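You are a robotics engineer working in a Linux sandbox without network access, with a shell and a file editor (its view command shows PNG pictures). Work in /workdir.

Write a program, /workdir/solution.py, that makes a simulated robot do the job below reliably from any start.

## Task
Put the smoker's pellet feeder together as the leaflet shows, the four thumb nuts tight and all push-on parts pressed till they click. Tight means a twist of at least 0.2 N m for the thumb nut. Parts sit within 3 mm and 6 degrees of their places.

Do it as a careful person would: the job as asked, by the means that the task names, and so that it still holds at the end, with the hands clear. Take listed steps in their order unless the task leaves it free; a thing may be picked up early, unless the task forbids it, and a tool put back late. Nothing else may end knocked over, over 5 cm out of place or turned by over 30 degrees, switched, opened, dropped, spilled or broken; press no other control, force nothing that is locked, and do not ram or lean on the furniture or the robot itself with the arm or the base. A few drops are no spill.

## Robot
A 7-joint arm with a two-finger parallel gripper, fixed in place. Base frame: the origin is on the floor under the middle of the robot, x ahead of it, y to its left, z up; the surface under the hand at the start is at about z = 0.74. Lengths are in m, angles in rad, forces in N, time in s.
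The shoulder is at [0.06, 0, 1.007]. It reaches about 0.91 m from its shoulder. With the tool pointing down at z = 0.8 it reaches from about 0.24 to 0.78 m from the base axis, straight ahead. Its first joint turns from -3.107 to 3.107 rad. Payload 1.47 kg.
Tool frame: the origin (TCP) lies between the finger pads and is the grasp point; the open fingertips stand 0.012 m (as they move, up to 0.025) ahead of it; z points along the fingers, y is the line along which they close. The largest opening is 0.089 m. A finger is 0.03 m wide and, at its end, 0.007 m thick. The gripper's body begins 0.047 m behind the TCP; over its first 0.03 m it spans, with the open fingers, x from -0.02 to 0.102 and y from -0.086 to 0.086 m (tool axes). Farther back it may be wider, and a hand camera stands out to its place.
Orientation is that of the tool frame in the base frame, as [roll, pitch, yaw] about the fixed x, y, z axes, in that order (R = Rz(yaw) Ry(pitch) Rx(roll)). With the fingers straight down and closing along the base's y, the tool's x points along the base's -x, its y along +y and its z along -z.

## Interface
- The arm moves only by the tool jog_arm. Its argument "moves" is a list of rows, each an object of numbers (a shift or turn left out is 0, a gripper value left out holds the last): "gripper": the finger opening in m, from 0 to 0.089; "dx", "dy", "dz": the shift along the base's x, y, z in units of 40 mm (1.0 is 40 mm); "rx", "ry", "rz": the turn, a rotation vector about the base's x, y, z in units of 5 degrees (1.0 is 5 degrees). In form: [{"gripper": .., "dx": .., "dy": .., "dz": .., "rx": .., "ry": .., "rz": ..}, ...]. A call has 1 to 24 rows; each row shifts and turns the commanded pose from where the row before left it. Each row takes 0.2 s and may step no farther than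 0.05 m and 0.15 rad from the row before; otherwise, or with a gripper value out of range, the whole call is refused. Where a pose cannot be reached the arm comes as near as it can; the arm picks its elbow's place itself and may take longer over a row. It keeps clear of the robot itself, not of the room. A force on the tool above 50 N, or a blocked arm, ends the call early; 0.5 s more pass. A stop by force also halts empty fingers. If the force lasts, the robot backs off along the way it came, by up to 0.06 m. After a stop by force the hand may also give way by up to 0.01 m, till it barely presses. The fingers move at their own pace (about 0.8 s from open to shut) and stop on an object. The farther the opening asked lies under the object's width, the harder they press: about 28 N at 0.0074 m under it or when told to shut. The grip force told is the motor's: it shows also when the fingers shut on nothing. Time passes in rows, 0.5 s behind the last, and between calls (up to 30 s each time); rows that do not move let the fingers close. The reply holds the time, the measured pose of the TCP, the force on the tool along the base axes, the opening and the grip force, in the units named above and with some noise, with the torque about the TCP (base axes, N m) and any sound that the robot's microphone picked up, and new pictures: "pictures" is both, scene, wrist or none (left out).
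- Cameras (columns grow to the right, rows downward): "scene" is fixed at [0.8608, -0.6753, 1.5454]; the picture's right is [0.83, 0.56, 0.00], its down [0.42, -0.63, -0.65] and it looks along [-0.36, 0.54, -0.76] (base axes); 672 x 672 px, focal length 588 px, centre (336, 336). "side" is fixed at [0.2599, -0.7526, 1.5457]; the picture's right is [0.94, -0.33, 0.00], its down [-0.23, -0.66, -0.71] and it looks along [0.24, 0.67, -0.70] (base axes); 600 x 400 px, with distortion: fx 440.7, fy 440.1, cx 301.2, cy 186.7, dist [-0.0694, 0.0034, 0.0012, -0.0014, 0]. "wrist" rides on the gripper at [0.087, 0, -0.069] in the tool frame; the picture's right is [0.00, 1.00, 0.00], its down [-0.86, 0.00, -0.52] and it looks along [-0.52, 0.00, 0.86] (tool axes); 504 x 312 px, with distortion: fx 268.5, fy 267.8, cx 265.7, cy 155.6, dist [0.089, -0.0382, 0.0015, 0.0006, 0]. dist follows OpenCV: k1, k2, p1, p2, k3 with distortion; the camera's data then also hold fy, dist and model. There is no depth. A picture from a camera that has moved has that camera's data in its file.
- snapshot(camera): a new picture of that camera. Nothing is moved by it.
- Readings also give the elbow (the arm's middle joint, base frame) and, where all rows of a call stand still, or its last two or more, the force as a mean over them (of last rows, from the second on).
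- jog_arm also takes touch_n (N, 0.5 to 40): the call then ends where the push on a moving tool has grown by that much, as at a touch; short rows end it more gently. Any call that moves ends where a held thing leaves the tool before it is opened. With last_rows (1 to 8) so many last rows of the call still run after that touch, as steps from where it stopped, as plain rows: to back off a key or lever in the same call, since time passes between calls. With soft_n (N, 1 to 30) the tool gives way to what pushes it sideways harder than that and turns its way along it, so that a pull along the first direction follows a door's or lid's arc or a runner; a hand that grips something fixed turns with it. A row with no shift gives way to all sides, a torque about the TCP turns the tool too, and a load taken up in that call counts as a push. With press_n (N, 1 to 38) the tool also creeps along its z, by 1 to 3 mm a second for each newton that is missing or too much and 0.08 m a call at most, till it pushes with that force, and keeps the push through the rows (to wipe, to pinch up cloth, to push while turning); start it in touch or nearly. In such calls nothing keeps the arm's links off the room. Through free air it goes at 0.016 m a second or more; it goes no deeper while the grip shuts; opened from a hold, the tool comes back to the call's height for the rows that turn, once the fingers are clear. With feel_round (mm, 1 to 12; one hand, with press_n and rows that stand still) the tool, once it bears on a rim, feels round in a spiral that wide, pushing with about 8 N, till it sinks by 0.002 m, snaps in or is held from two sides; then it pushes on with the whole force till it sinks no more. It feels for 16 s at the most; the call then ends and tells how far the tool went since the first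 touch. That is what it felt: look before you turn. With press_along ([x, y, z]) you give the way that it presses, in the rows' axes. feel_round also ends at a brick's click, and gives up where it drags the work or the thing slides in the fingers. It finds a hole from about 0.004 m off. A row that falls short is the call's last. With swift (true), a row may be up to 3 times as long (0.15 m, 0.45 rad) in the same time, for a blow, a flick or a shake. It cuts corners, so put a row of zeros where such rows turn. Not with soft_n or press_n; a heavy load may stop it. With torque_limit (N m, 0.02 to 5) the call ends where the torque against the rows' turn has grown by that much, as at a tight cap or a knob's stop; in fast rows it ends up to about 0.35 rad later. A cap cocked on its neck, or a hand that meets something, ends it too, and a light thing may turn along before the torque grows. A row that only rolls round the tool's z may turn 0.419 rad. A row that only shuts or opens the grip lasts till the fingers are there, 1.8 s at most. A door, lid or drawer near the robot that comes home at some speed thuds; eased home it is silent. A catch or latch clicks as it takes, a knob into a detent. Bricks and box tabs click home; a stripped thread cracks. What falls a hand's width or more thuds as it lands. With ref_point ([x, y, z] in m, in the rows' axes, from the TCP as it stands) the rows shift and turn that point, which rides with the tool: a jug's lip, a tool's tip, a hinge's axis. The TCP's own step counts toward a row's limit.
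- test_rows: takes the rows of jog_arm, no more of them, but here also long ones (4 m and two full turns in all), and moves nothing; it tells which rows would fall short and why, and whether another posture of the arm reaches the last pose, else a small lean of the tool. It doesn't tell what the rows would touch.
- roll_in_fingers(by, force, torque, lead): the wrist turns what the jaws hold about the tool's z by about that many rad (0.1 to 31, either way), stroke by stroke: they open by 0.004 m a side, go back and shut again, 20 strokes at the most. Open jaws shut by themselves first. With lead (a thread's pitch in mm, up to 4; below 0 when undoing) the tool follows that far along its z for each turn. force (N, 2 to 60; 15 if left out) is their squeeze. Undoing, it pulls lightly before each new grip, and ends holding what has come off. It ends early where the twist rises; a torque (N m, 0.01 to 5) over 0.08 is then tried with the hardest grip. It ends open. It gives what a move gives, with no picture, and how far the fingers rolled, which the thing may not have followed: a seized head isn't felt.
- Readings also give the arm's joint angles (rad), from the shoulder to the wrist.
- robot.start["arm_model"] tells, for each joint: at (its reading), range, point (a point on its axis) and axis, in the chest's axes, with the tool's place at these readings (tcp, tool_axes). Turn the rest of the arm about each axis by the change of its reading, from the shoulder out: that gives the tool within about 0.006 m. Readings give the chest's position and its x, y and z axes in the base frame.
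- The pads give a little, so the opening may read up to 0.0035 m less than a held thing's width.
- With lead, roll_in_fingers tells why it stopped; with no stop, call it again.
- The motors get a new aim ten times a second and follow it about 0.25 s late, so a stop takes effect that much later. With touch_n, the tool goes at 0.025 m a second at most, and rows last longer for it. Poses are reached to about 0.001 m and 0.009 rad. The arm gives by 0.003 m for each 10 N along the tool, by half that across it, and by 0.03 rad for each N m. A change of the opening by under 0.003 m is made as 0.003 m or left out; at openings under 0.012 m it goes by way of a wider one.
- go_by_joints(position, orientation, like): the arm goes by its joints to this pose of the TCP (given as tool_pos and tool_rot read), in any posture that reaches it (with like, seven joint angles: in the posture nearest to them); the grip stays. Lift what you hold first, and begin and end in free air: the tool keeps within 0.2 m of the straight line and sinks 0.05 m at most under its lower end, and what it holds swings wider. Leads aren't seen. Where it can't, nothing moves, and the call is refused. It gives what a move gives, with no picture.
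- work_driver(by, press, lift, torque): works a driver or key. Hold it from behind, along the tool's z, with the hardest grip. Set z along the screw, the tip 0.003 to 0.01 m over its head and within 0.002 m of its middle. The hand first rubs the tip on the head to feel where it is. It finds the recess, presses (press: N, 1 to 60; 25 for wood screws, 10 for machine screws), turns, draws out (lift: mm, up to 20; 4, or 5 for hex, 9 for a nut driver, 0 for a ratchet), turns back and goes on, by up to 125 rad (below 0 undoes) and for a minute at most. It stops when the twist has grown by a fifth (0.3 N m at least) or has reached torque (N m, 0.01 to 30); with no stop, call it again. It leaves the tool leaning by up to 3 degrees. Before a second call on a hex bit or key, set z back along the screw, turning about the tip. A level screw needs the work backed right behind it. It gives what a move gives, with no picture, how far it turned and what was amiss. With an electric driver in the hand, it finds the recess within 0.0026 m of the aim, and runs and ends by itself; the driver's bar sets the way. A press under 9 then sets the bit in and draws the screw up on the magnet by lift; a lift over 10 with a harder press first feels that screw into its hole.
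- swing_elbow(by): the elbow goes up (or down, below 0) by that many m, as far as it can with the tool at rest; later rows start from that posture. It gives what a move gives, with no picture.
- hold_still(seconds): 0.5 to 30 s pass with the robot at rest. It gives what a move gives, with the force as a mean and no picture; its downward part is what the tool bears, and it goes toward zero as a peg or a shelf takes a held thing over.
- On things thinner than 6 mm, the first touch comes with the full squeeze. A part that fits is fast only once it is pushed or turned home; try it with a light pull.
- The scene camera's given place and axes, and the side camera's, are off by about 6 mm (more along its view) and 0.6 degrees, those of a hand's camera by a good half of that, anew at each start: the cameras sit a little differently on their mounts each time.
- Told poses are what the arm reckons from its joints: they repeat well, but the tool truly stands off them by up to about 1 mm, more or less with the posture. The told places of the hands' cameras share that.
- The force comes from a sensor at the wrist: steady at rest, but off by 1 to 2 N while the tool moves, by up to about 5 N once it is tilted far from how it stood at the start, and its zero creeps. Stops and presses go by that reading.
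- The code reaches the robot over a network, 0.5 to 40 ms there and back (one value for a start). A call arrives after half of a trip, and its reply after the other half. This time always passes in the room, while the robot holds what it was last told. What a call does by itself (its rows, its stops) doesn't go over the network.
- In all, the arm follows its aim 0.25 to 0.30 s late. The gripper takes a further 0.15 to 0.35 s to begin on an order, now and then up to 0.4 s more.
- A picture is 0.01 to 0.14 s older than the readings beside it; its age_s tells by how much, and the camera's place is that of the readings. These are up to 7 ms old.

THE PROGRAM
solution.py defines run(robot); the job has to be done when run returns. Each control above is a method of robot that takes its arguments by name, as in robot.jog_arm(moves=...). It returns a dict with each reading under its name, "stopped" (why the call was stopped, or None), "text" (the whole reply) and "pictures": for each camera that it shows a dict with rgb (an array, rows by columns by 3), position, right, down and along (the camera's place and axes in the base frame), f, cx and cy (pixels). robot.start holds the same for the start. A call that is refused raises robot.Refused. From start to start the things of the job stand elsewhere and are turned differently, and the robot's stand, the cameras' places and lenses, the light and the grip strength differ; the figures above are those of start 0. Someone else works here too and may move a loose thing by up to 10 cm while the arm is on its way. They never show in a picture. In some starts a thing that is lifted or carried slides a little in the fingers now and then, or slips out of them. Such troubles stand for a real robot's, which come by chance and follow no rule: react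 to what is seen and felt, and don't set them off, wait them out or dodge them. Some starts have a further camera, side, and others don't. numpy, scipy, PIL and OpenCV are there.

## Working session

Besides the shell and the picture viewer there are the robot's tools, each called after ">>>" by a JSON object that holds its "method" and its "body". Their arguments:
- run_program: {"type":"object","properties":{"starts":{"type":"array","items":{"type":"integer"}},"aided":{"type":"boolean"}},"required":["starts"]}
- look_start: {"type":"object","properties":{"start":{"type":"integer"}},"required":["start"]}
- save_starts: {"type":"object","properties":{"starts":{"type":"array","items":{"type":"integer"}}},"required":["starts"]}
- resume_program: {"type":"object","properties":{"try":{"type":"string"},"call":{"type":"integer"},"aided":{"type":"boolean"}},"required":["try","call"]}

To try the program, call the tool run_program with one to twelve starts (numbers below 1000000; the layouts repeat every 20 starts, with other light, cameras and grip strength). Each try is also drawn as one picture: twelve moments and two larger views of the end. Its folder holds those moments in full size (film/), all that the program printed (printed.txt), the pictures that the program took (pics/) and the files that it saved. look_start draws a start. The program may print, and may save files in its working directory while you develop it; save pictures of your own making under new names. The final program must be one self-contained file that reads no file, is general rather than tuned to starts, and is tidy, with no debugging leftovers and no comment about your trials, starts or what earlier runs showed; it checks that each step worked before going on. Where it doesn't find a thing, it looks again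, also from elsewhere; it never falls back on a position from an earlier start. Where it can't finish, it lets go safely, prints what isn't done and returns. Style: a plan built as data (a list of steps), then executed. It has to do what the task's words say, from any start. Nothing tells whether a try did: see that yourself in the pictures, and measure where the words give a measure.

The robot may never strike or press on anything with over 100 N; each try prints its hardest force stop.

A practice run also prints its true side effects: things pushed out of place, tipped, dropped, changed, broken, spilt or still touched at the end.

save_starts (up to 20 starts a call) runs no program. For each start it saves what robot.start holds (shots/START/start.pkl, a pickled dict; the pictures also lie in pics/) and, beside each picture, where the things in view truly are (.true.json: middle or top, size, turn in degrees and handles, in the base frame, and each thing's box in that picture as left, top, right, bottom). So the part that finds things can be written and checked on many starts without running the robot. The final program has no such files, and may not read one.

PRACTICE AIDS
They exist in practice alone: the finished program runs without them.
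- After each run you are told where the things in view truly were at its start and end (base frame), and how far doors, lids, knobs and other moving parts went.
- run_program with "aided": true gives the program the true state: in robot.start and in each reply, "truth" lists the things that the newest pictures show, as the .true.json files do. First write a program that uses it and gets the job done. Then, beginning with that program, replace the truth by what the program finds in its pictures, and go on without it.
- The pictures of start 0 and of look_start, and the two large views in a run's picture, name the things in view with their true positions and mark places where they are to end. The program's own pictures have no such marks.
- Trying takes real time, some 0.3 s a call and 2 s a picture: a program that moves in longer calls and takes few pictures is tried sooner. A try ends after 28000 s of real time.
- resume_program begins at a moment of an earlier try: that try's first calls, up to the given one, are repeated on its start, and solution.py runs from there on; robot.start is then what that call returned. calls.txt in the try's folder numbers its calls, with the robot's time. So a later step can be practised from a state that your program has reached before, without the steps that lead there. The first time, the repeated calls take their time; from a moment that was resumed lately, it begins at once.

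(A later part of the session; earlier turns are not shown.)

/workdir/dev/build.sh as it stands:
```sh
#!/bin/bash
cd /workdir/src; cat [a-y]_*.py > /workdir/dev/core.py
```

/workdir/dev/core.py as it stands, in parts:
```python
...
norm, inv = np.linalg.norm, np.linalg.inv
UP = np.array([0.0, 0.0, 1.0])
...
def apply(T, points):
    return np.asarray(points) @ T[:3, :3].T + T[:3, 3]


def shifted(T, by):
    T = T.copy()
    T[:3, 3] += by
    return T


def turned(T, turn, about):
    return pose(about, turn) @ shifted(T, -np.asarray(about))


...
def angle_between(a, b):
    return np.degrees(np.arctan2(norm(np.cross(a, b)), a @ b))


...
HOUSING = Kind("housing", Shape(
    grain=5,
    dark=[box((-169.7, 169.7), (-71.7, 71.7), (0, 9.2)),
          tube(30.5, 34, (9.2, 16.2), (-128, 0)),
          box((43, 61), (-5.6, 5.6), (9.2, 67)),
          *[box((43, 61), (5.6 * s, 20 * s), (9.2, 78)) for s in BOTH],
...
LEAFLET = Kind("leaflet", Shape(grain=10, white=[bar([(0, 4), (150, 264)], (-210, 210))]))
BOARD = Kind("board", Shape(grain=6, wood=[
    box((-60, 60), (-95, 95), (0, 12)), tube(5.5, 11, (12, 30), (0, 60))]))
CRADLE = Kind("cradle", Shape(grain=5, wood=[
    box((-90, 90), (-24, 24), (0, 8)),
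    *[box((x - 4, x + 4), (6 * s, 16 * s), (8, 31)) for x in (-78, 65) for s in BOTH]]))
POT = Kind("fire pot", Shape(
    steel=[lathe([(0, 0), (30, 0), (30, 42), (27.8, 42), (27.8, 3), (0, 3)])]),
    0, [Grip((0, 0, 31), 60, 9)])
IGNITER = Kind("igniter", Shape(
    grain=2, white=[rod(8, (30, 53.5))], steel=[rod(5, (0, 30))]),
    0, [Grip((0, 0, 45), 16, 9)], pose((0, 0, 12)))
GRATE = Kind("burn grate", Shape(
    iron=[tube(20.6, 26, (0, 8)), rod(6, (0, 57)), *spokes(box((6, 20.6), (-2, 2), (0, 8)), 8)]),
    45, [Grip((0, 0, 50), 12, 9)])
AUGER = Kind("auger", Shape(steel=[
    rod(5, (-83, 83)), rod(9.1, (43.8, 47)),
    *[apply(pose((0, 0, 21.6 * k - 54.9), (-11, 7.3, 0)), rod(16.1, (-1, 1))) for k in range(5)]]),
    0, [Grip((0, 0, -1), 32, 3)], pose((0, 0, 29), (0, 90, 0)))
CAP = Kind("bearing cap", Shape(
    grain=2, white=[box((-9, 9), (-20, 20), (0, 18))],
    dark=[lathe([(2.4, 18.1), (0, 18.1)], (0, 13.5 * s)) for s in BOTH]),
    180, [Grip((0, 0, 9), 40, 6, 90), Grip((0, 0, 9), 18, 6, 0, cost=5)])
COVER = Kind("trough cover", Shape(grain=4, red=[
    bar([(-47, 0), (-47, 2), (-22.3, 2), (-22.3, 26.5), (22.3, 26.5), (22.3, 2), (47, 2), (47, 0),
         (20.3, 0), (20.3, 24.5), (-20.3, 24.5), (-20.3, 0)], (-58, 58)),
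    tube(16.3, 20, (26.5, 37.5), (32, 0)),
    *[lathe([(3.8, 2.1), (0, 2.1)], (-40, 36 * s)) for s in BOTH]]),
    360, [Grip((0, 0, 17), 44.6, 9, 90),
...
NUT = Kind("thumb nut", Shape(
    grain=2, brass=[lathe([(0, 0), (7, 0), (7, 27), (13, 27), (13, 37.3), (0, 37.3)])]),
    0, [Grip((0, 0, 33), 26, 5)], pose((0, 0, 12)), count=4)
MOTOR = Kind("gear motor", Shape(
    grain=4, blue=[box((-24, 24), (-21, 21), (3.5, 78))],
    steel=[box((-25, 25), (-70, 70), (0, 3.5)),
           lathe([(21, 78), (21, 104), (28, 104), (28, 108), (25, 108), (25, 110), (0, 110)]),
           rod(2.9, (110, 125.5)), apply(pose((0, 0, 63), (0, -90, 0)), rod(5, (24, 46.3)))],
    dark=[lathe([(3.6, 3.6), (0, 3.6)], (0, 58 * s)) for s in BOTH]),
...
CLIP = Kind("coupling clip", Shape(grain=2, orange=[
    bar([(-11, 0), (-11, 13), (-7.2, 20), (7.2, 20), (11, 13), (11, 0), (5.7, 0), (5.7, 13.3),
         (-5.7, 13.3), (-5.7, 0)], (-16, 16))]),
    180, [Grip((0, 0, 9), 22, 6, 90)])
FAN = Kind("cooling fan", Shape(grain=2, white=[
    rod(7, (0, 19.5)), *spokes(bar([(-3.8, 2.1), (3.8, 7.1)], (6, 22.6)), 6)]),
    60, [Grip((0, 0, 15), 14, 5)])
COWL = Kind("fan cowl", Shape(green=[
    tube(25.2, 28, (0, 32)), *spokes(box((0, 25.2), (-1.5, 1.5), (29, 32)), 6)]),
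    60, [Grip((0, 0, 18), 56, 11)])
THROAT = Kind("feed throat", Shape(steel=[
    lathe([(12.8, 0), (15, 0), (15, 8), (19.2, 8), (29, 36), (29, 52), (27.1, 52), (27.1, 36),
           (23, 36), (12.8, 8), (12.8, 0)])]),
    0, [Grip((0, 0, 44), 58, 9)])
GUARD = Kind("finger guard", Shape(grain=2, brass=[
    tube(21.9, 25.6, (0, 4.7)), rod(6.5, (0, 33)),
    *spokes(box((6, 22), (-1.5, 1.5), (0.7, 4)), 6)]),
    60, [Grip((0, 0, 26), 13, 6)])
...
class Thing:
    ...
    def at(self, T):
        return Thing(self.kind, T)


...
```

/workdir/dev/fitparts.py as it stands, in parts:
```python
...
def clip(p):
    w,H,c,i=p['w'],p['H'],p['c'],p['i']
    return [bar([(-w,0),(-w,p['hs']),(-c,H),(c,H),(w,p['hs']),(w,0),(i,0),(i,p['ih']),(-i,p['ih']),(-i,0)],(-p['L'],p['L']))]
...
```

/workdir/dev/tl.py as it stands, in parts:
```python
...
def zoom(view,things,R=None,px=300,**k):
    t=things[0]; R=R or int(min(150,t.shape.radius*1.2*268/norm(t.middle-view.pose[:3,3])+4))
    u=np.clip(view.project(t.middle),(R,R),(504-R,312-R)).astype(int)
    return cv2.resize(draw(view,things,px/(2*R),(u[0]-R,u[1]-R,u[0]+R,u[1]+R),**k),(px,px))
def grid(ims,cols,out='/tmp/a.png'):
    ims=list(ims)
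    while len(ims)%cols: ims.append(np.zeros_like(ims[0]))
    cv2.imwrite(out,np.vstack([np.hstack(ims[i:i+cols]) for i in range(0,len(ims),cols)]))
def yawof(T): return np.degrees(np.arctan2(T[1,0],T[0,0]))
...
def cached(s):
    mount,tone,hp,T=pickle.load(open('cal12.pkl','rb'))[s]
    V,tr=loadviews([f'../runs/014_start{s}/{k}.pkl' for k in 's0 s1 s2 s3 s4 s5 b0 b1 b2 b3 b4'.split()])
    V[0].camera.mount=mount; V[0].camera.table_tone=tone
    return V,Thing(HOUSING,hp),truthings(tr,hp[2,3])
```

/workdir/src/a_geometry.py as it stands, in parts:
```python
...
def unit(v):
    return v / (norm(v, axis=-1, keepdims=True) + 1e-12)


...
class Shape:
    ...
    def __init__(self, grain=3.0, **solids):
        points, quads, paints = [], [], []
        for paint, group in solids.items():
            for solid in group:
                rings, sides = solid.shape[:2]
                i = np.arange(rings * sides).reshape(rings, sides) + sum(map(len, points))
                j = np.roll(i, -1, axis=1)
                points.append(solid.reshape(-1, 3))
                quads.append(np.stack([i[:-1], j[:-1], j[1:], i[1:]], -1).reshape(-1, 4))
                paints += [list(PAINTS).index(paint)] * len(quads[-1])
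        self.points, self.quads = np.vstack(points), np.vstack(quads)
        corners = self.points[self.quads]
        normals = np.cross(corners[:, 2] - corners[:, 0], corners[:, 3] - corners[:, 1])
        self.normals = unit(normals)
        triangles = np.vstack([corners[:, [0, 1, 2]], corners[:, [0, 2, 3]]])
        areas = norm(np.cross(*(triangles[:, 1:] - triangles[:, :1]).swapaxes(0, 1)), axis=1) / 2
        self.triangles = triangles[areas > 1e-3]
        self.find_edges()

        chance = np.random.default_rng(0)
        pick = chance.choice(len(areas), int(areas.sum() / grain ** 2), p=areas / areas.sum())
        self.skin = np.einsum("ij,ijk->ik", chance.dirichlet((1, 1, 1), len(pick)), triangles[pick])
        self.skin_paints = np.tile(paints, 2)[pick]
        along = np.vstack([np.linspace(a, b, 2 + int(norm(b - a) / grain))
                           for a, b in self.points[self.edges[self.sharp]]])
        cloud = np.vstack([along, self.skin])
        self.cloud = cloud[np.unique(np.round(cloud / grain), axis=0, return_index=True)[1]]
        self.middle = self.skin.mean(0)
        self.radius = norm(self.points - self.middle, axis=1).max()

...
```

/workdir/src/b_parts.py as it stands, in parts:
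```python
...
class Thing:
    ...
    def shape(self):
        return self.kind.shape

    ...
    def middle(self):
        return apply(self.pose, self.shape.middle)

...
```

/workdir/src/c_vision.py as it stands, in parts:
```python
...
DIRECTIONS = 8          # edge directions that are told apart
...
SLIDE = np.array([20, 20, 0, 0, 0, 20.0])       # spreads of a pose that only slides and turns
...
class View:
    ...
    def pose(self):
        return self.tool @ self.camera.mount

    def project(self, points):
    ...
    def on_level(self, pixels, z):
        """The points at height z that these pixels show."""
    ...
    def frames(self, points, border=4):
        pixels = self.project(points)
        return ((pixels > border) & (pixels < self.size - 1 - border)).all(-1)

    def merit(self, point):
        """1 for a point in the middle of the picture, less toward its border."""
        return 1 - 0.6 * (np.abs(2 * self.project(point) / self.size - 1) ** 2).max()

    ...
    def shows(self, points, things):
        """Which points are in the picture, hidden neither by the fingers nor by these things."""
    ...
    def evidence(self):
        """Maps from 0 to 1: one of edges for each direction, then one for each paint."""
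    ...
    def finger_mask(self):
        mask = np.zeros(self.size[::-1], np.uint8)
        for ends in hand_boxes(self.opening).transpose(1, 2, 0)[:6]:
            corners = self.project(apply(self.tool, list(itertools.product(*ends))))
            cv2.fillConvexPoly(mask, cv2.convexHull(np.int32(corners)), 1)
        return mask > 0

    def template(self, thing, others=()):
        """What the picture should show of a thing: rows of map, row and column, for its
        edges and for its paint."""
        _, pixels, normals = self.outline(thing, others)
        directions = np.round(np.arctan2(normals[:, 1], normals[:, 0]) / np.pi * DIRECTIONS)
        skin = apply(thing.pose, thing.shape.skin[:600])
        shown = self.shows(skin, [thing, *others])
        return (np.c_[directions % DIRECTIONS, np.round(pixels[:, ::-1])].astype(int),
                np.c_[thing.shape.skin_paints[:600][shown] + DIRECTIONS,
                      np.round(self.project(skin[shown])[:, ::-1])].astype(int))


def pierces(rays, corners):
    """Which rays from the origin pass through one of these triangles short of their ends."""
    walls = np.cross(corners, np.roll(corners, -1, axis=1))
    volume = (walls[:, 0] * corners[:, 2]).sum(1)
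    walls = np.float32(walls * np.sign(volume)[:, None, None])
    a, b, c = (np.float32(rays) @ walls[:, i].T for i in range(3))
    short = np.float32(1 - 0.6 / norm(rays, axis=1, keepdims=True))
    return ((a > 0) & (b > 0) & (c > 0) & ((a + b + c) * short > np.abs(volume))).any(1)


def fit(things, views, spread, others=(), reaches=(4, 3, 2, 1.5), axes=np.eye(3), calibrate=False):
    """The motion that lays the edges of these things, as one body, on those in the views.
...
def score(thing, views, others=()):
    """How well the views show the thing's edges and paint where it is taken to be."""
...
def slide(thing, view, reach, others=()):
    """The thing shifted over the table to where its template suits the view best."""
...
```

View /tmp/a.png

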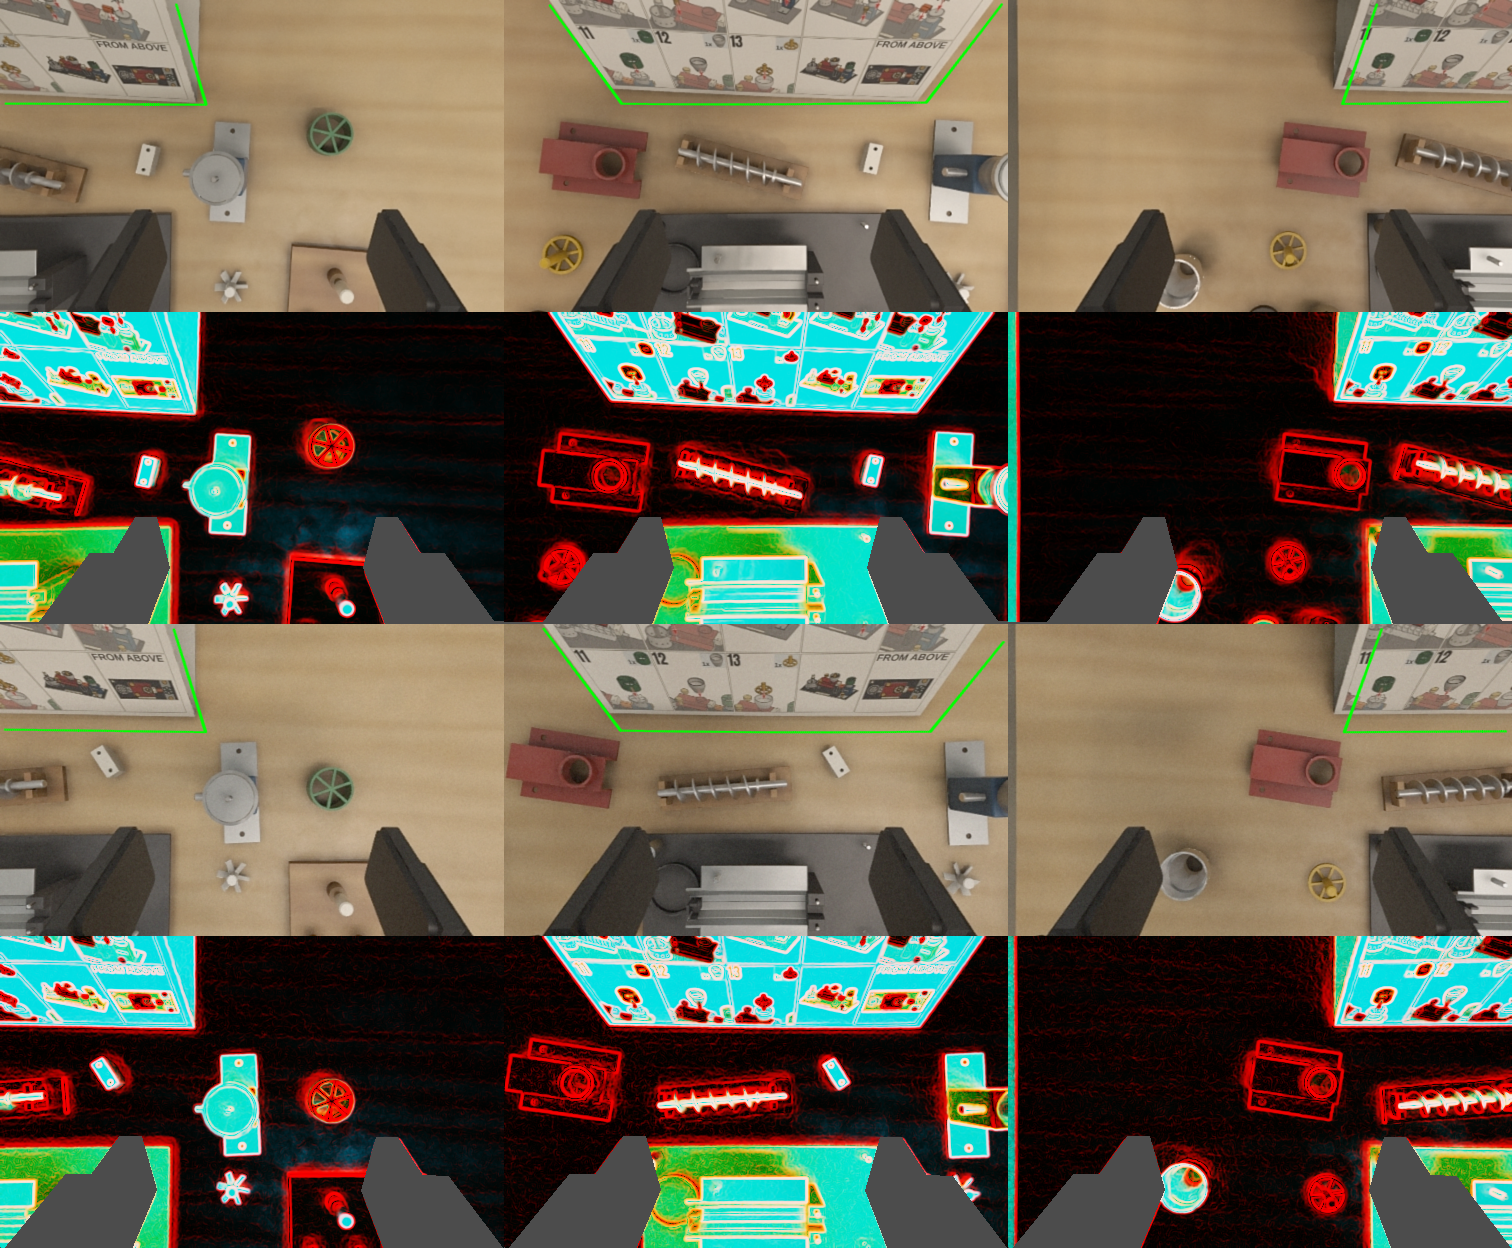

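```bash
cd /workdir; cat > src/d_search.py <<'E'
# ---------------------------------------------------------------- searching

def seeds(sample, views, known, most):
    """Places outside the known things where the views show a patch of the sample's paint and
    size, each with the view that shows it best."""
    paints = np.unique(sample.shape.skin_paints) + DIRECTIONS
    found = []
    for view in views:
        clue = view.evidence()[paints].max(0) * ~view.finger_mask()
        for thing in known:
            outline = view.project(apply(thing.pose, thing.shape.cloud))
            cv2.fillConvexPoly(clue, cv2.convexHull(np.int32(outline)), 0)
        size = view.size_of(sample.shape.radius, view.on_level(view.size / 2, sample.middle[2]))
        inner, outer = (cv2.GaussianBlur(clue, (0, 0), k * size, borderType=cv2.BORDER_CONSTANT)
                        for k in (0.35, 1))
        clue = inner - outer
        for row, column in np.argwhere((clue == cv2.dilate(clue, np.ones((9, 9)))) & (clue > 0.07)):
            place = view.on_level((column, row), sample.middle[2])
            found.append((-clue[row, column] * view.merit(place), place, view))
    kept = []
    for _, place, view in sorted(found, key=lambda seed: seed[0]):
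        if all(norm(place - other) > 0.7 * sample.shape.radius for other, _ in kept):
            kept.append((place, view))
    return kept[:most]


def match_near(thing, view, known, reach):
    """The thing, turned any way and shifted by up to reach, as it suits the view best."""
    period = thing.kind.period if thing.pose[2, 2] > 0.99 else 360
    step = np.clip(900 / thing.shape.radius, 10, 20)
    turns, pixels = np.arange(0, max(period, 1), step), view.size_of(reach, thing.middle)
    for _ in range(3):
        tries = [slide(thing.at(turned(thing.pose, turn * UP, thing.middle)), view,
                       int(pixels + 3), known) for turn in turns]
        thing = max(tries, key=lambda t: t.score)
        step, pixels = step / 2, pixels / 3
        turns = (0, -step, step) if period else (0,)
    return thing


def polish(thing, views, others, reaches=(4, 3, 2, 1.5)):
    """The thing fitted on its level to the views that show it, with its score."""
    skin = apply(thing.pose, thing.shape.skin[:100])
    views = [view for view in views if view.frames(skin).mean() > 0.1]
    thing = thing.at(fit([thing], views, SLIDE, others, reaches) @ thing.pose)
    thing.score = score(thing, views, others)
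    return thing


def hunt(sample, views, known, most):
    """Where things that stand like the sample seem to be, the likeliest first."""
    found = []
    for place, view in seeds(sample, views, known, most):
        guess = sample.at(shifted(sample.pose, place - sample.middle))
        found.append(polish(match_near(guess, view, known, 0.6 * sample.shape.radius), views, known))
    kept = []
    for thing in sorted(found, key=lambda t: -t.score):
        if not any(overlap(thing, other) for other in kept):
            kept.append(thing)
    return kept


def overlap(a, b):
    """Whether two things would take up the same place on the table."""
    cells = [set(map(tuple, np.round(apply(t.pose, t.shape.skin)[:, :2] / 8))) for t in (a, b)]
    return len(cells[0] & cells[1]) > 0.3 * min(map(len, cells))
E
python3 - <<'E'
p='/workdir/src/c_vision.py'; s=open(p).read()
s=s.replace('''    def merit(self, point):''','''    def size_of(self, length, at):
        return length * self.camera.focal[0] / norm(at - self.pose[:3, 3])

    def merit(self, point):''')
open(p,'w').write(s)
E
cd dev; ./build.sh; cat > t3.py <<'E'
from tl import *
import sys
for s in map(int,sys.argv[1:]):
    V,h,T=cached(s); t0=time.time()
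    lv=pose((0,0,740))
    H=hunt(Thing(HOUSING,lv),V[:6],[],3); print(s,'housing',[(t.pose[:2,3].round(),round(yawof(t.pose)),round(t.score,2)) for t in H],round(time.time()-t0,1)); t0=time.time()
    L=hunt(Thing(LEAFLET,lv),V[:6],H[:1],2); print(s,'leaflet',[(t.pose[:2,3].round(),round(yawof(t.pose)),round(t.score,2)) for t in L],round(time.time()-t0,1))
    known=[H[0],L[0]]
    for k in (MOTOR,COVER,COWL,GUARD,NUT,CLIP,GRATE,POT,THROAT,AUGER,CAP,FAN,IGNITER):
        t0=time.time(); C=hunt(Thing(k,lv@k.stand),V[:6],known,k.count+4); known+=C[:k.count]
        def err(t): 
            o=min([o for o in T if o.kind is k],key=lambda o:norm(o.middle-t.middle)); p=k.period
            if k is AUGER: return norm(o.middle-t.middle),angle_between(t.pose[:3,2],o.pose[:3,2])
            return norm(o.middle-t.middle), ((yawof(t.pose@inv(o.pose))+p/2)%p-p/2 if p else 0)
        print('  %-14s'%k.name,' '.join('%.2f(%.0f,%.0f)'%(t.score,*err(t)) for t in C[:k.count+1]),round(time.time()-t0,1),'BAD' if max(max(np.abs(err(t))) for t in C[:k.count])>4 else '')
E
export OMP_NUM_THREADS=1; python3 t3.py 0 1 2 3 4 5 > /tmp/o1 & python3 t3.py 6 7 8 9 10 11 > /tmp/o2; wait; cat /tmp/o1 /tmp/o2 | grep -E "housing|leaflet|BAD"; head -15 /tmp/o1;  cat /tmp/o1 /tmp/o2 | grep -E "auger|igniter|pot|throat" | sort
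```

```text
0 housing [(array([569.,  -0.]), -90, 0.79), (array([877., -38.]), 88, 0.47)] 9.9
0 leaflet [(array([806.,   5.]), -93, 0.8)] 5.6
1 housing [(array([570.,   0.]), -90, 0.79), (array([871., 133.]), 85, 0.45), (array([872., -48.]), 175, 0.31)] 7.7
1 leaflet [(array([796.,  97.]), -95, 0.82)] 3.4
  gear motor     0.73(3,180) 0.44(231,-152) 5.4 BAD
  fire pot       0.65(303,0) 0.61(1,0) 0.8 BAD
  feed throat    0.56(294,0) 0.42(460,0) 1.0 BAD
  igniter        0.58(325,0) 0.47(1,0) 0.5 BAD
2 housing [(array([570.,   0.]), -90, 0.79), (array([872., -30.]), -88, 0.44)] 7.5
2 leaflet [(array([798.,   8.]), -88, 0.79)] 3.3
  auger          0.56(7,180) 0.51(205,97) 5.1 BAD
3 housing [(array([571.,   0.]), -90, 0.78), (array([877., -15.]), 85, 0.43)] 9.9
3 leaflet [(array([805.,  30.]), -93, 0.8)] 5.7
  igniter        0.40(383,0) 0.34(1,0) 0.6 BAD
4 housing [(array([570.,  -0.]), -90, 0.78), (array([ 883., -118.]), 90, 0.43)] 9.0
4 leaflet [(array([810., -79.]), -89, 0.81)] 5.6
5 housing [(array([570.,  -0.]), -90, 0.79), (array([878.,  48.]), 90, 0.43)] 7.3
5 leaflet [(array([804.,   8.]), -90, 0.81)] 6.2
  igniter        0.51(662,0) 0.47(582,0) 0.5 BAD
6 housing [(array([570.,   1.]), -90, 0.77), (array([851.,  92.]), -87, 0.42)] 9.3
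6 leaflet [(array([780.,  59.]), -87, 0.79)] 4.1
  igniter        0.37(1083,0) 0.31(395,0) 0.4 BAD
7 housing [(array([570.,  -1.]), -90, 0.8), (array([868., 122.]), 90, 0.44)] 8.6
7 leaflet [(array([798.,  74.]), -88, 0.65), (array([961., -95.]), -178, 0.23)] 7.4
  igniter        0.58(794,0) 0.51(430,0) 0.5 BAD
8 housing [(array([570.,   0.]), -90, 0.77), (array([878., -28.]), 90, 0.46)] 7.5
8 leaflet [(array([805.,  11.]), -90, 0.81)] 3.7
  gear motor     0.70(3,180) 0.35(318,84) 5.5 BAD
  burn grate     0.65(2,16) 0.37(392,-4) 1.3 BAD
  fire pot       0.69(294,0) 0.67(1,0) 0.7 BAD
  feed throat    0.59(291,0) 0.41(569,0) 0.9 BAD
  igniter        0.53(17,0) 0.52(352,0) 0.5 BAD
9 housing [(array([569.,  -1.]), -90, 0.78), (array([876.,  90.]), 90, 0.43)] 8.4
9 leaflet [(array([801.,  52.]), -91, 0.81)] 3.5
  igniter        0.52(396,0) 0.47(2,0) 0.7 BAD
10 housing [(array([570.,  -0.]), -90, 0.8), (array([877., -47.]), -92, 0.44)] 8.3
10 leaflet [(array([802.,  -6.]), -91, 0.78)] 5.5
  gear motor     0.75(3,180) 0.50(181,-6) 4.8 BAD
  auger          0.52(15,179) 0.48(241,90) 4.8 BAD
  igniter        0.52(645,0) 0.34(308,0) 0.5 BAD
11 housing [(array([570.,   0.]), -90, 0.77), (array([859.,   2.]), -95, 0.44)] 8.1
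11 leaflet [(array([791.,  51.]), -95, 0.8)] 4.1
  gear motor     0.71(3,180) 0.50(198,-160) 5.7 BAD
  fire pot       0.68(420,0) 0.64(1,0) 0.8 BAD
  feed throat    0.60(418,0) 0.35(567,0) 1.0 BAD
  igniter        0.53(304,0) 0.52(357,0) 0.6 BAD
0 housing [(array([569.,  -0.]), -90, 0.79), (array([877., -38.]), 88, 0.47)] 9.9
0 leaflet [(array([806.,   5.]), -93, 0.8)] 5.6
  gear motor     0.76(0,0) 0.45(186,-159) 4.4 
  trough cover   0.79(0,-0) 0.20(191,171) 2.6 
  fan cowl       0.79(1,-0) 0.23(494,28) 1.1 
  finger guard   0.80(1,0) 0.44(650,-1) 1.0 
  thumb nut      0.80(1,0) 0.78(0,0) 0.77(0,0) 0.77(1,0) 0.34(371,0) 0.7 
  coupling clip  0.77(0,-0) 0.37(137,31) 1.1 
  burn grate     0.62(2,0) 0.37(344,1) 1.6 
  fire pot       0.67(1,0) 0.50(210,0) 0.8 
  feed throat    0.61(1,0) 0.43(686,0) 1.2 
  auger          0.62(1,0) 0.44(264,104) 5.1 
  bearing cap    0.70(1,-0) 0.52(153,29) 1.2 
  cooling fan    0.79(0,0) 0.47(320,15) 0.9 
  igniter        0.48(1,0) 0.46(377,0) 0.5 
  auger          0.52(15,179) 0.48(241,90) 4.8 BAD
  auger          0.55(1,0) 0.47(180,118) 4.9 
  auger          0.56(2,0) 0.33(226,95) 5.3 
  auger          0.56(7,180) 0.51(205,97) 5.1 BAD
  auger          0.59(1,1) 0.49(132,93) 4.8 
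  auger          0.59(2,0) 0.49(284,105) 4.5 
  auger          0.59(2,1) 0.40(109,120) 4.5 
  auger          0.59(2,1) 0.45(223,119) 4.4 
  auger          0.59(2,1) 0.47(286,97) 5.1 
  auger          0.60(1,1) 0.35(210,96) 6.1 
  auger          0.60(2,0) 0.48(229,73) 5.0 
  auger          0.62(1,0) 0.44(264,104) 5.1 
  feed throat    0.56(294,0) 0.42(460,0) 1.0 BAD
  feed throat    0.57(1,0) 0.32(421,0) 0.9 
  feed throat    0.58(1,0) 0.33(626,0) 0.9 
  feed throat    0.59(2,0) 0.33(587,0) 0.9 
  feed throat    0.59(291,0) 0.41(569,0) 0.9 BAD
  feed throat    0.60(418,0) 0.35(567,0) 1.0 BAD
  feed throat    0.61(1,0) 0.43(686,0) 1.2 
  feed throat    0.64(1,0) 0.34(603,0) 1.1 
  feed throat    0.64(1,0) 0.46(651,0) 1.0 
  feed throat    0.65(2,0) 0.37(560,0) 1.1 
  feed throat    0.66(1,0) 0.45(659,0) 1.0 
  feed throat    0.73(2,0) 0.46(652,0) 0.9 
  fire pot       0.60(1,0) 0.60(296,0) 0.8 
  fire pot       0.61(1,0) 0.49(340,0) 0.7 
  fire pot       0.62(0,0) 0.49(230,0) 0.7 
  fire pot       0.63(0,0) 0.44(191,0) 0.7 
  fire pot       0.64(1,0) 0.45(323,0) 0.8 
  fire pot       0.64(1,0) 0.59(284,0) 0.7 
  fire pot       0.65(303,0) 0.61(1,0) 0.8 BAD
  fire pot       0.66(1,0) 0.45(252,0) 0.8 
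  fire pot       0.67(1,0) 0.50(210,0) 0.8 
  fire pot       0.68(0,0) 0.46(236,0) 0.7 
  fire pot       0.68(420,0) 0.64(1,0) 0.8 BAD
  fire pot       0.69(294,0) 0.67(1,0) 0.7 BAD
  igniter        0.37(1083,0) 0.31(395,0) 0.4 BAD
  igniter        0.40(383,0) 0.34(1,0) 0.6 BAD
  igniter        0.43(1,0) 0.43(542,0) 0.5 
  igniter        0.48(1,0) 0.46(377,0) 0.5 
  igniter        0.51(662,0) 0.47(582,0) 0.5 BAD
  igniter        0.52(396,0) 0.47(2,0) 0.7 BAD
  igniter        0.52(645,0) 0.34(308,0) 0.5 BAD
  igniter        0.53(17,0) 0.52(352,0) 0.5 BAD
  igniter        0.53(304,0) 0.52(357,0) 0.6 BAD
  igniter        0.54(1,0) 0.44(1080,0) 0.4 
  igniter        0.58(325,0) 0.47(1,0) 0.5 BAD
  igniter        0.58(794,0) 0.51(430,0) 0.5 BAD
```

```bash
cd /workdir; python3 - <<'E'
p='/workdir/src/a_geometry.py'; s=open(p).read()
s=s.replace('''        self.skin_paints = np.tile(paints, 2)[pick]
''','''        self.skin_paints = np.tile(paints, 2)[pick]
        self.skin_normals = self.normals[pick % len(self.quads)]
''')
open(p,'w').write(s)
p='/workdir/src/c_vision.py'; s=open(p).read()
a=s.index('        skin = apply(thing.pose, thing.shape.skin[:600])'); b=s.index('def pierces')
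s=s[:a]+'''        shape, eye = thing.shape, apply(inv(thing.pose), self.pose[:3, 3])
        squareness = np.abs((shape.skin_normals * unit(shape.skin - eye)).sum(1))
        picks = np.flatnonzero(squareness > np.arange(len(squareness)) * 0.618 % 1)[:400]
        picks = picks[self.shows(apply(thing.pose, shape.skin[picks]), [thing, *others])]
        spots = self.project(apply(thing.pose, shape.skin[picks]))
        return [np.c_[maps, np.round(at[:, ::-1])].astype(int) for maps, at in (
            (directions % DIRECTIONS, pixels), (shape.skin_paints[picks] + DIRECTIONS, spots))]


'''+s[b:]
open(p,'w').write(s)
p='/workdir/src/d_search.py'; s=open(p).read()
a=s.index('def match_near'); b=s.index('def polish')
s=s[:a]+'''def match_near(thing, view, views, known, reach):
    """The thing, turned any way and shifted by up to reach, as it suits the views best."""
    def turn_and_slide(start, turns, pixels):
        tries = [slide(start.at(turned(start.pose, turn * UP, start.middle)), view,
                       int(pixels + 3), known) for turn in turns]
        return max(tries, key=lambda t: t.score)

    period = thing.kind.period if thing.pose[2, 2] > 0.99 else 360
    step, pixels = np.clip(900 / thing.shape.radius, 10, 15), view.size_of(reach, thing.middle)
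    rough = [turn_and_slide(thing, np.arange(0, max(period, 1), step), pixels)]
    if period == 360:
        rough.append(turn_and_slide(rough[0], [180], pixels / 2))
    found = []
    for thing in rough:
        for finer in (2, 4):
            thing = turn_and_slide(thing, (0, -step / finer, step / finer), pixels / finer ** 2)
        found.append(polish(thing, views, known))
    return max(found, key=lambda t: t.score)


'''+s[b:]
s=s.replace('found.append(polish(match_near(guess, view, known, 0.6 * sample.shape.radius), views, known))','found.append(match_near(guess, view, views, known, 0.6 * sample.shape.radius))')
s=s.replace('''        for thing in known:
            outline = view.project(apply(thing.pose, thing.shape.cloud))
            cv2.fillConvexPoly(clue, cv2.convexHull(np.int32(outline)), 0)
''','''        for thing in known:
            if thing.kind not in (BOARD, CRADLE):
                outline = view.project(apply(thing.pose, thing.shape.cloud))
                cv2.fillConvexPoly(clue, cv2.convexHull(np.int32(outline)), 0)
''')
open(p,'w').write(s)
E
cd dev; ./build.sh; cat > t3.py <<'E'
from tl import *
import sys
for s in map(int,sys.argv[1:]):
    V,h,T=cached(s); t0=time.time(); V=V[:6]
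    lv=pose((0,0,740))
    L=hunt(Thing(LEAFLET,lv),V,[h],1); print(s,'leaflet',[(t.pose[:2,3].round(),round(yawof(t.pose)),round(t.score,2)) for t in L],round(time.time()-t0,1))
    known=[h,L[0]]
    for k in (MOTOR,COVER,COWL,GUARD,NUT,CLIP,GRATE,THROAT,POT,AUGER,CAP,FAN,IGNITER):
        t0=time.time(); C=hunt(Thing(k,lv@k.stand),V,known,k.count+3); known+=C[:k.count]
        def err(t): 
            o=min([o for o in T if o.kind is k],key=lambda o:norm(o.middle-t.middle)); p=k.period
            if k is AUGER: return norm(o.middle-t.middle),angle_between(t.pose[:3,2],o.pose[:3,2])
            return norm(o.middle-t.middle), ((yawof(t.pose@inv(o.pose))+p/2)%p-p/2 if p else 0)
        print('  %-14s'%k.name,' '.join('%.2f(%.0f,%.0f)'%(t.score,*err(t)) for t in C[:k.count+1]),round(time.time()-t0,1),'BAD' if max(max(np.abs(err(t))) for t in C[:k.count])>4 else '')
        if k is NUT:
            c=np.mean([t.middle for t in C[:4]],0); v=max(V,key=lambda v:v.merit(c))
            b=match_near(Thing(BOARD,pose((*c[:2],740))),v,V,known,50); known.append(b)
            ig=[o for o in T if o.kind is IGNITER][0]; print('  board %.2f'%b.score,apply(inv(b.pose),ig.pose[:3,3]))
        if k is AUGER:
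            a=C[0]; c=Thing(CRADLE,a.pose@inv(AUGER.stand)); c2=polish(c,V,known); known.append(c2); print('  cradle %.2f'%c2.score,(inv(c.pose)@c2.pose)[:3,3])
E
export OMP_NUM_THREADS=1; python3 t3.py 0 1 2 3 4 5 > /tmp/o1 & python3 t3.py 6 7 8 9 10 11 > /tmp/o2; wait; cat /tmp/o1 /tmp/o2 | grep -E "leaflet|BAD"; head -16 /tmp/o1;  cat /tmp/o1 /tmp/o2 | grep -E "auger|igniter|pot|throat|board|cradle" | sort
```

```text
0 leaflet [(array([806.,   5.]), -93, 0.8)] 4.3
  finger guard   0.43(651,20) 0.38(718,-5) 0.8 BAD
  thumb nut      0.78(1,0) 0.77(1,0) 0.76(0,0) 0.36(651,0) 0.34(620,0) 1.0 BAD
  cooling fan    0.78(0,-15) 0.42(312,-7) 0.7 BAD
1 leaflet [(array([796.,  97.]), -95, 0.82)] 4.6
2 leaflet [(array([798.,   8.]), -88, 0.8)] 4.8
3 leaflet [(array([805.,  30.]), -93, 0.8)] 4.5
4 leaflet [(array([810., -79.]), -89, 0.81)] 4.5
5 leaflet [(array([804.,   8.]), -90, 0.81)] 4.1
  finger guard   0.43(605,-29) 0.39(676,-22) 0.7 BAD
  thumb nut      0.77(1,0) 0.76(1,0) 0.76(1,0) 0.39(609,0) 0.33(572,0) 0.9 BAD
  cooling fan    0.77(1,-9) 0.35(317,-30) 0.8 BAD
6 leaflet [(array([780.,  59.]), -87, 0.79)] 4.5
7 leaflet [(array([798.,  74.]), -88, 0.66)] 4.8
  thumb nut      0.79(1,0) 0.76(1,0) 0.76(1,0) 0.40(12,0) 0.40(420,0) 0.8 BAD
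8 leaflet [(array([805.,  11.]), -90, 0.81)] 4.7
  burn grate     0.66(2,16) 0.38(260,-3) 1.2 BAD
  igniter        0.54(17,0) 0.42(684,0) 0.5 BAD
9 leaflet [(array([801.,  52.]), -91, 0.81)] 3.9
  finger guard   0.44(610,13) 0.38(677,7) 0.8 BAD
  thumb nut      0.78(1,0) 0.78(1,0) 0.74(2,0) 0.44(587,0) 0.34(551,0) 0.9 BAD
10 leaflet [(array([802.,  -6.]), -91, 0.78)] 4.6
11 leaflet [(array([791.,  51.]), -95, 0.8)] 4.2
0 leaflet [(array([806.,   5.]), -93, 0.8)] 4.3
  gear motor     0.76(0,0) 0.44(186,-159) 5.1 
  trough cover   0.79(0,-0) 0.21(198,-8) 4.2 
  fan cowl       0.79(1,-0) 0.23(494,28) 0.9 
  finger guard   0.43(651,20) 0.38(718,-5) 0.8 BAD
  thumb nut      0.78(1,0) 0.77(1,0) 0.76(0,0) 0.36(651,0) 0.34(620,0) 1.0 BAD
  board 0.28 [118.97  93.72  11.89]
  coupling clip  0.77(0,-0) 0.35(539,16) 1.3 
  burn grate     0.62(2,0) 0.37(332,3) 1.2 
  feed throat    0.67(1,0) 0.60(204,0) 1.1 
  fire pot       0.72(1,0) 0.40(595,0) 0.8 
  auger          0.67(1,0) 0.37(270,101) 4.9 
  cradle 0.47 [ 1.19 -0.83  0.  ]
  bearing cap    0.74(1,-0) 0.49(156,10) 1.4 
  cooling fan    0.78(0,-15) 0.42(312,-7) 0.7 BAD
  igniter        0.58(1,0) 0.37(667,0) 0.5 
  auger          0.59(1,0) 0.43(184,65) 4.5 
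  auger          0.59(2,0) 0.53(206,137) 4.3 
  auger          0.62(1,1) 0.48(131,95) 5.1 
  auger          0.62(2,0) 0.49(284,105) 5.1 
  auger          0.62(2,0) 0.54(237,80) 4.1 
  auger          0.63(1,0) 0.54(216,78) 4.4 
  auger          0.63(2,0) 0.47(231,74) 4.5 
  auger          0.63(2,1) 0.45(134,73) 4.7 
  auger          0.64(2,1) 0.47(214,129) 4.7 
  auger          0.64(2,1) 0.47(286,97) 4.6 
  auger          0.65(1,1) 0.43(219,99) 4.9 
  auger          0.67(1,0) 0.37(270,101) 4.9 
  board 0.28 [-120.01  -34.83   11.33]
  board 0.28 [118.97  93.72  11.89]
  board 0.31 [-122.55  -23.01   10.84]
  board 0.43 [-0.25 60.03 11.27]
  board 0.46 [-0.09 58.92 12.33]
  board 0.48 [ 0.28 59.68 12.05]
  board 0.48 [-1.1  58.8  11.69]
  board 0.49 [ -0.36 -58.76  11.01]
  board 0.49 [-0.12 60.2  11.16]
  board 0.51 [ 0.37 58.93 11.48]
  board 0.51 [ 0.53 60.18 12.2 ]
  board 0.51 [ 0.53 60.52 11.99]
  cradle 0.40 [ 1.36 -0.99  0.  ]
  cradle 0.43 [ 2.09 -1.12  0.  ]
  cradle 0.44 [ 0.46 -0.84  0.  ]
  cradle 0.44 [ 1.81 -1.    0.  ]
  cradle 0.44 [1.36 0.35 0.  ]
  cradle 0.45 [ 0.57 -1.24  0.  ]
  cradle 0.45 [ 1.53 -0.39  0.  ]
  cradle 0.46 [ 0.83 -0.76  0.  ]
  cradle 0.46 [ 1.27 -0.65  0.  ]
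  cradle 0.47 [ 0.45 -0.86  0.  ]
  cradle 0.47 [ 1.19 -0.83  0.  ]
  cradle 0.47 [ 1.3  -0.62  0.  ]
  feed throat    0.64(1,0) 0.60(290,0) 1.0 
  feed throat    0.65(1,0) 0.57(184,0) 1.2 
  feed throat    0.65(2,0) 0.61(248,0) 1.1 
  feed throat    0.67(1,0) 0.56(222,0) 1.1 
  feed throat    0.67(1,0) 0.60(204,0) 1.1 
  feed throat    0.69(1,0) 0.59(232,0) 0.9 
  feed throat    0.70(1,0) 0.60(341,0) 0.9 
  feed throat    0.70(2,0) 0.56(294,0) 1.1 
  feed throat    0.72(1,0) 0.59(324,0) 1.0 
  feed throat    0.75(2,0) 0.58(294,0) 1.2 
  feed throat    0.75(2,0) 0.59(279,0) 0.9 
  feed throat    0.76(1,0) 0.62(417,0) 1.1 
  fire pot       0.66(1,0) 0.39(583,0) 0.9 
  fire pot       0.67(0,0) 0.39(439,0) 0.8 
  fire pot       0.67(1,0) 0.49(420,0) 0.9 
  fire pot       0.68(0,0) 0.39(470,0) 0.9 
  fire pot       0.68(1,0) 0.21(420,0) 0.8 
  fire pot       0.68(1,0) 0.38(558,0) 0.7 
  fire pot       0.69(1,0) 0.37(570,0) 0.8 
  fire pot       0.69(1,0) 0.38(607,0) 0.8 
  fire pot       0.70(1,0) 0.26(265,0) 0.8 
  fire pot       0.70(1,0) 0.42(589,0) 0.8 
  fire pot       0.71(0,0) 0.40(603,0) 0.8 
  fire pot       0.72(1,0) 0.40(595,0) 0.8 
  igniter        0.52(1,0) 0.32(383,0) 0.5 
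  igniter        0.54(17,0) 0.42(684,0) 0.5 BAD
  igniter        0.56(1,0) 0.47(662,0) 0.6 
  igniter        0.57(1,0) 0.43(651,0) 0.6 
  igniter        0.58(1,0) 0.36(397,0) 0.5 
  igniter        0.58(1,0) 0.37(667,0) 0.5 
  igniter        0.58(1,0) 0.57(325,0) 0.6 
  igniter        0.58(2,0) 0.43(506,0) 0.5 
  igniter        0.61(1,0) 0.53(438,0) 0.5 
  igniter        0.62(1,0) 0.39(542,0) 0.5 
  igniter        0.63(1,0) 0.51(313,0) 0.5 
  igniter        0.70(1,0) 0.38(1080,0) 0.6 
```

```bash
cd /workdir/dev; cat > t2.py <<'E'
from tl import *
ims=[]
for s,k in ((0,FAN),(7,NUT),(8,IGNITER),(8,GRATE)):
    V,h,T=cached(s); V=V[:6]; lv=pose((0,0,740))
    C=hunt(Thing(k,lv@k.stand),V,[h]+[t for t in T if t.kind is not k],k.count+3)
    tt=[t for t in T if t.kind is k]
    bad=max(tt,key=lambda o:min(norm(o.middle-t.middle) for t in C[:k.count])); c=min(C,key=lambda t:norm(t.middle-bad.middle))
    print(k.name,c.score,score(bad,V,[h]),polish(bad,V,[h]).score,c.pose[:3,3],bad.pose[:3,3],yawof(c.pose),yawof(bad.pose))
    vs=sorted(V,key=lambda v:-v.merit(bad.middle))[:2]
    ims+=[zoom(v,[t],R=30,px=300) for v in vs for t in (c,bad)]
grid(ims,4)
E
python3 t2.py
```

```text
cooling fan 0.784506533668952 0.7885404016206135 0.7885634473499255 [ 540.64 -252.79  740.  ] [ 541.   -253.    739.89] 31.000728906126806 -89.00000000000001
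thumb nut 0.4037967031643569 0.35286356906217325 0.3441648103403846 [ 414.43 -393.95  752.  ] [ 407.  -403.   752.2] 9.935594390763528 -119.99999999999999
igniter 0.4124752945415119 0.4615407797580233 0.4788204686896818 [ 825.5  -198.27  752.  ] [ 627.   -434.    752.33] -10.570785576951884 -109.0
burn grate 0.6592745741817267 0.6672512616656606 0.6864938408501837 [464.   367.61 740.  ] [464.   367.   740.33] -1.5755702964910483 -108.0
```

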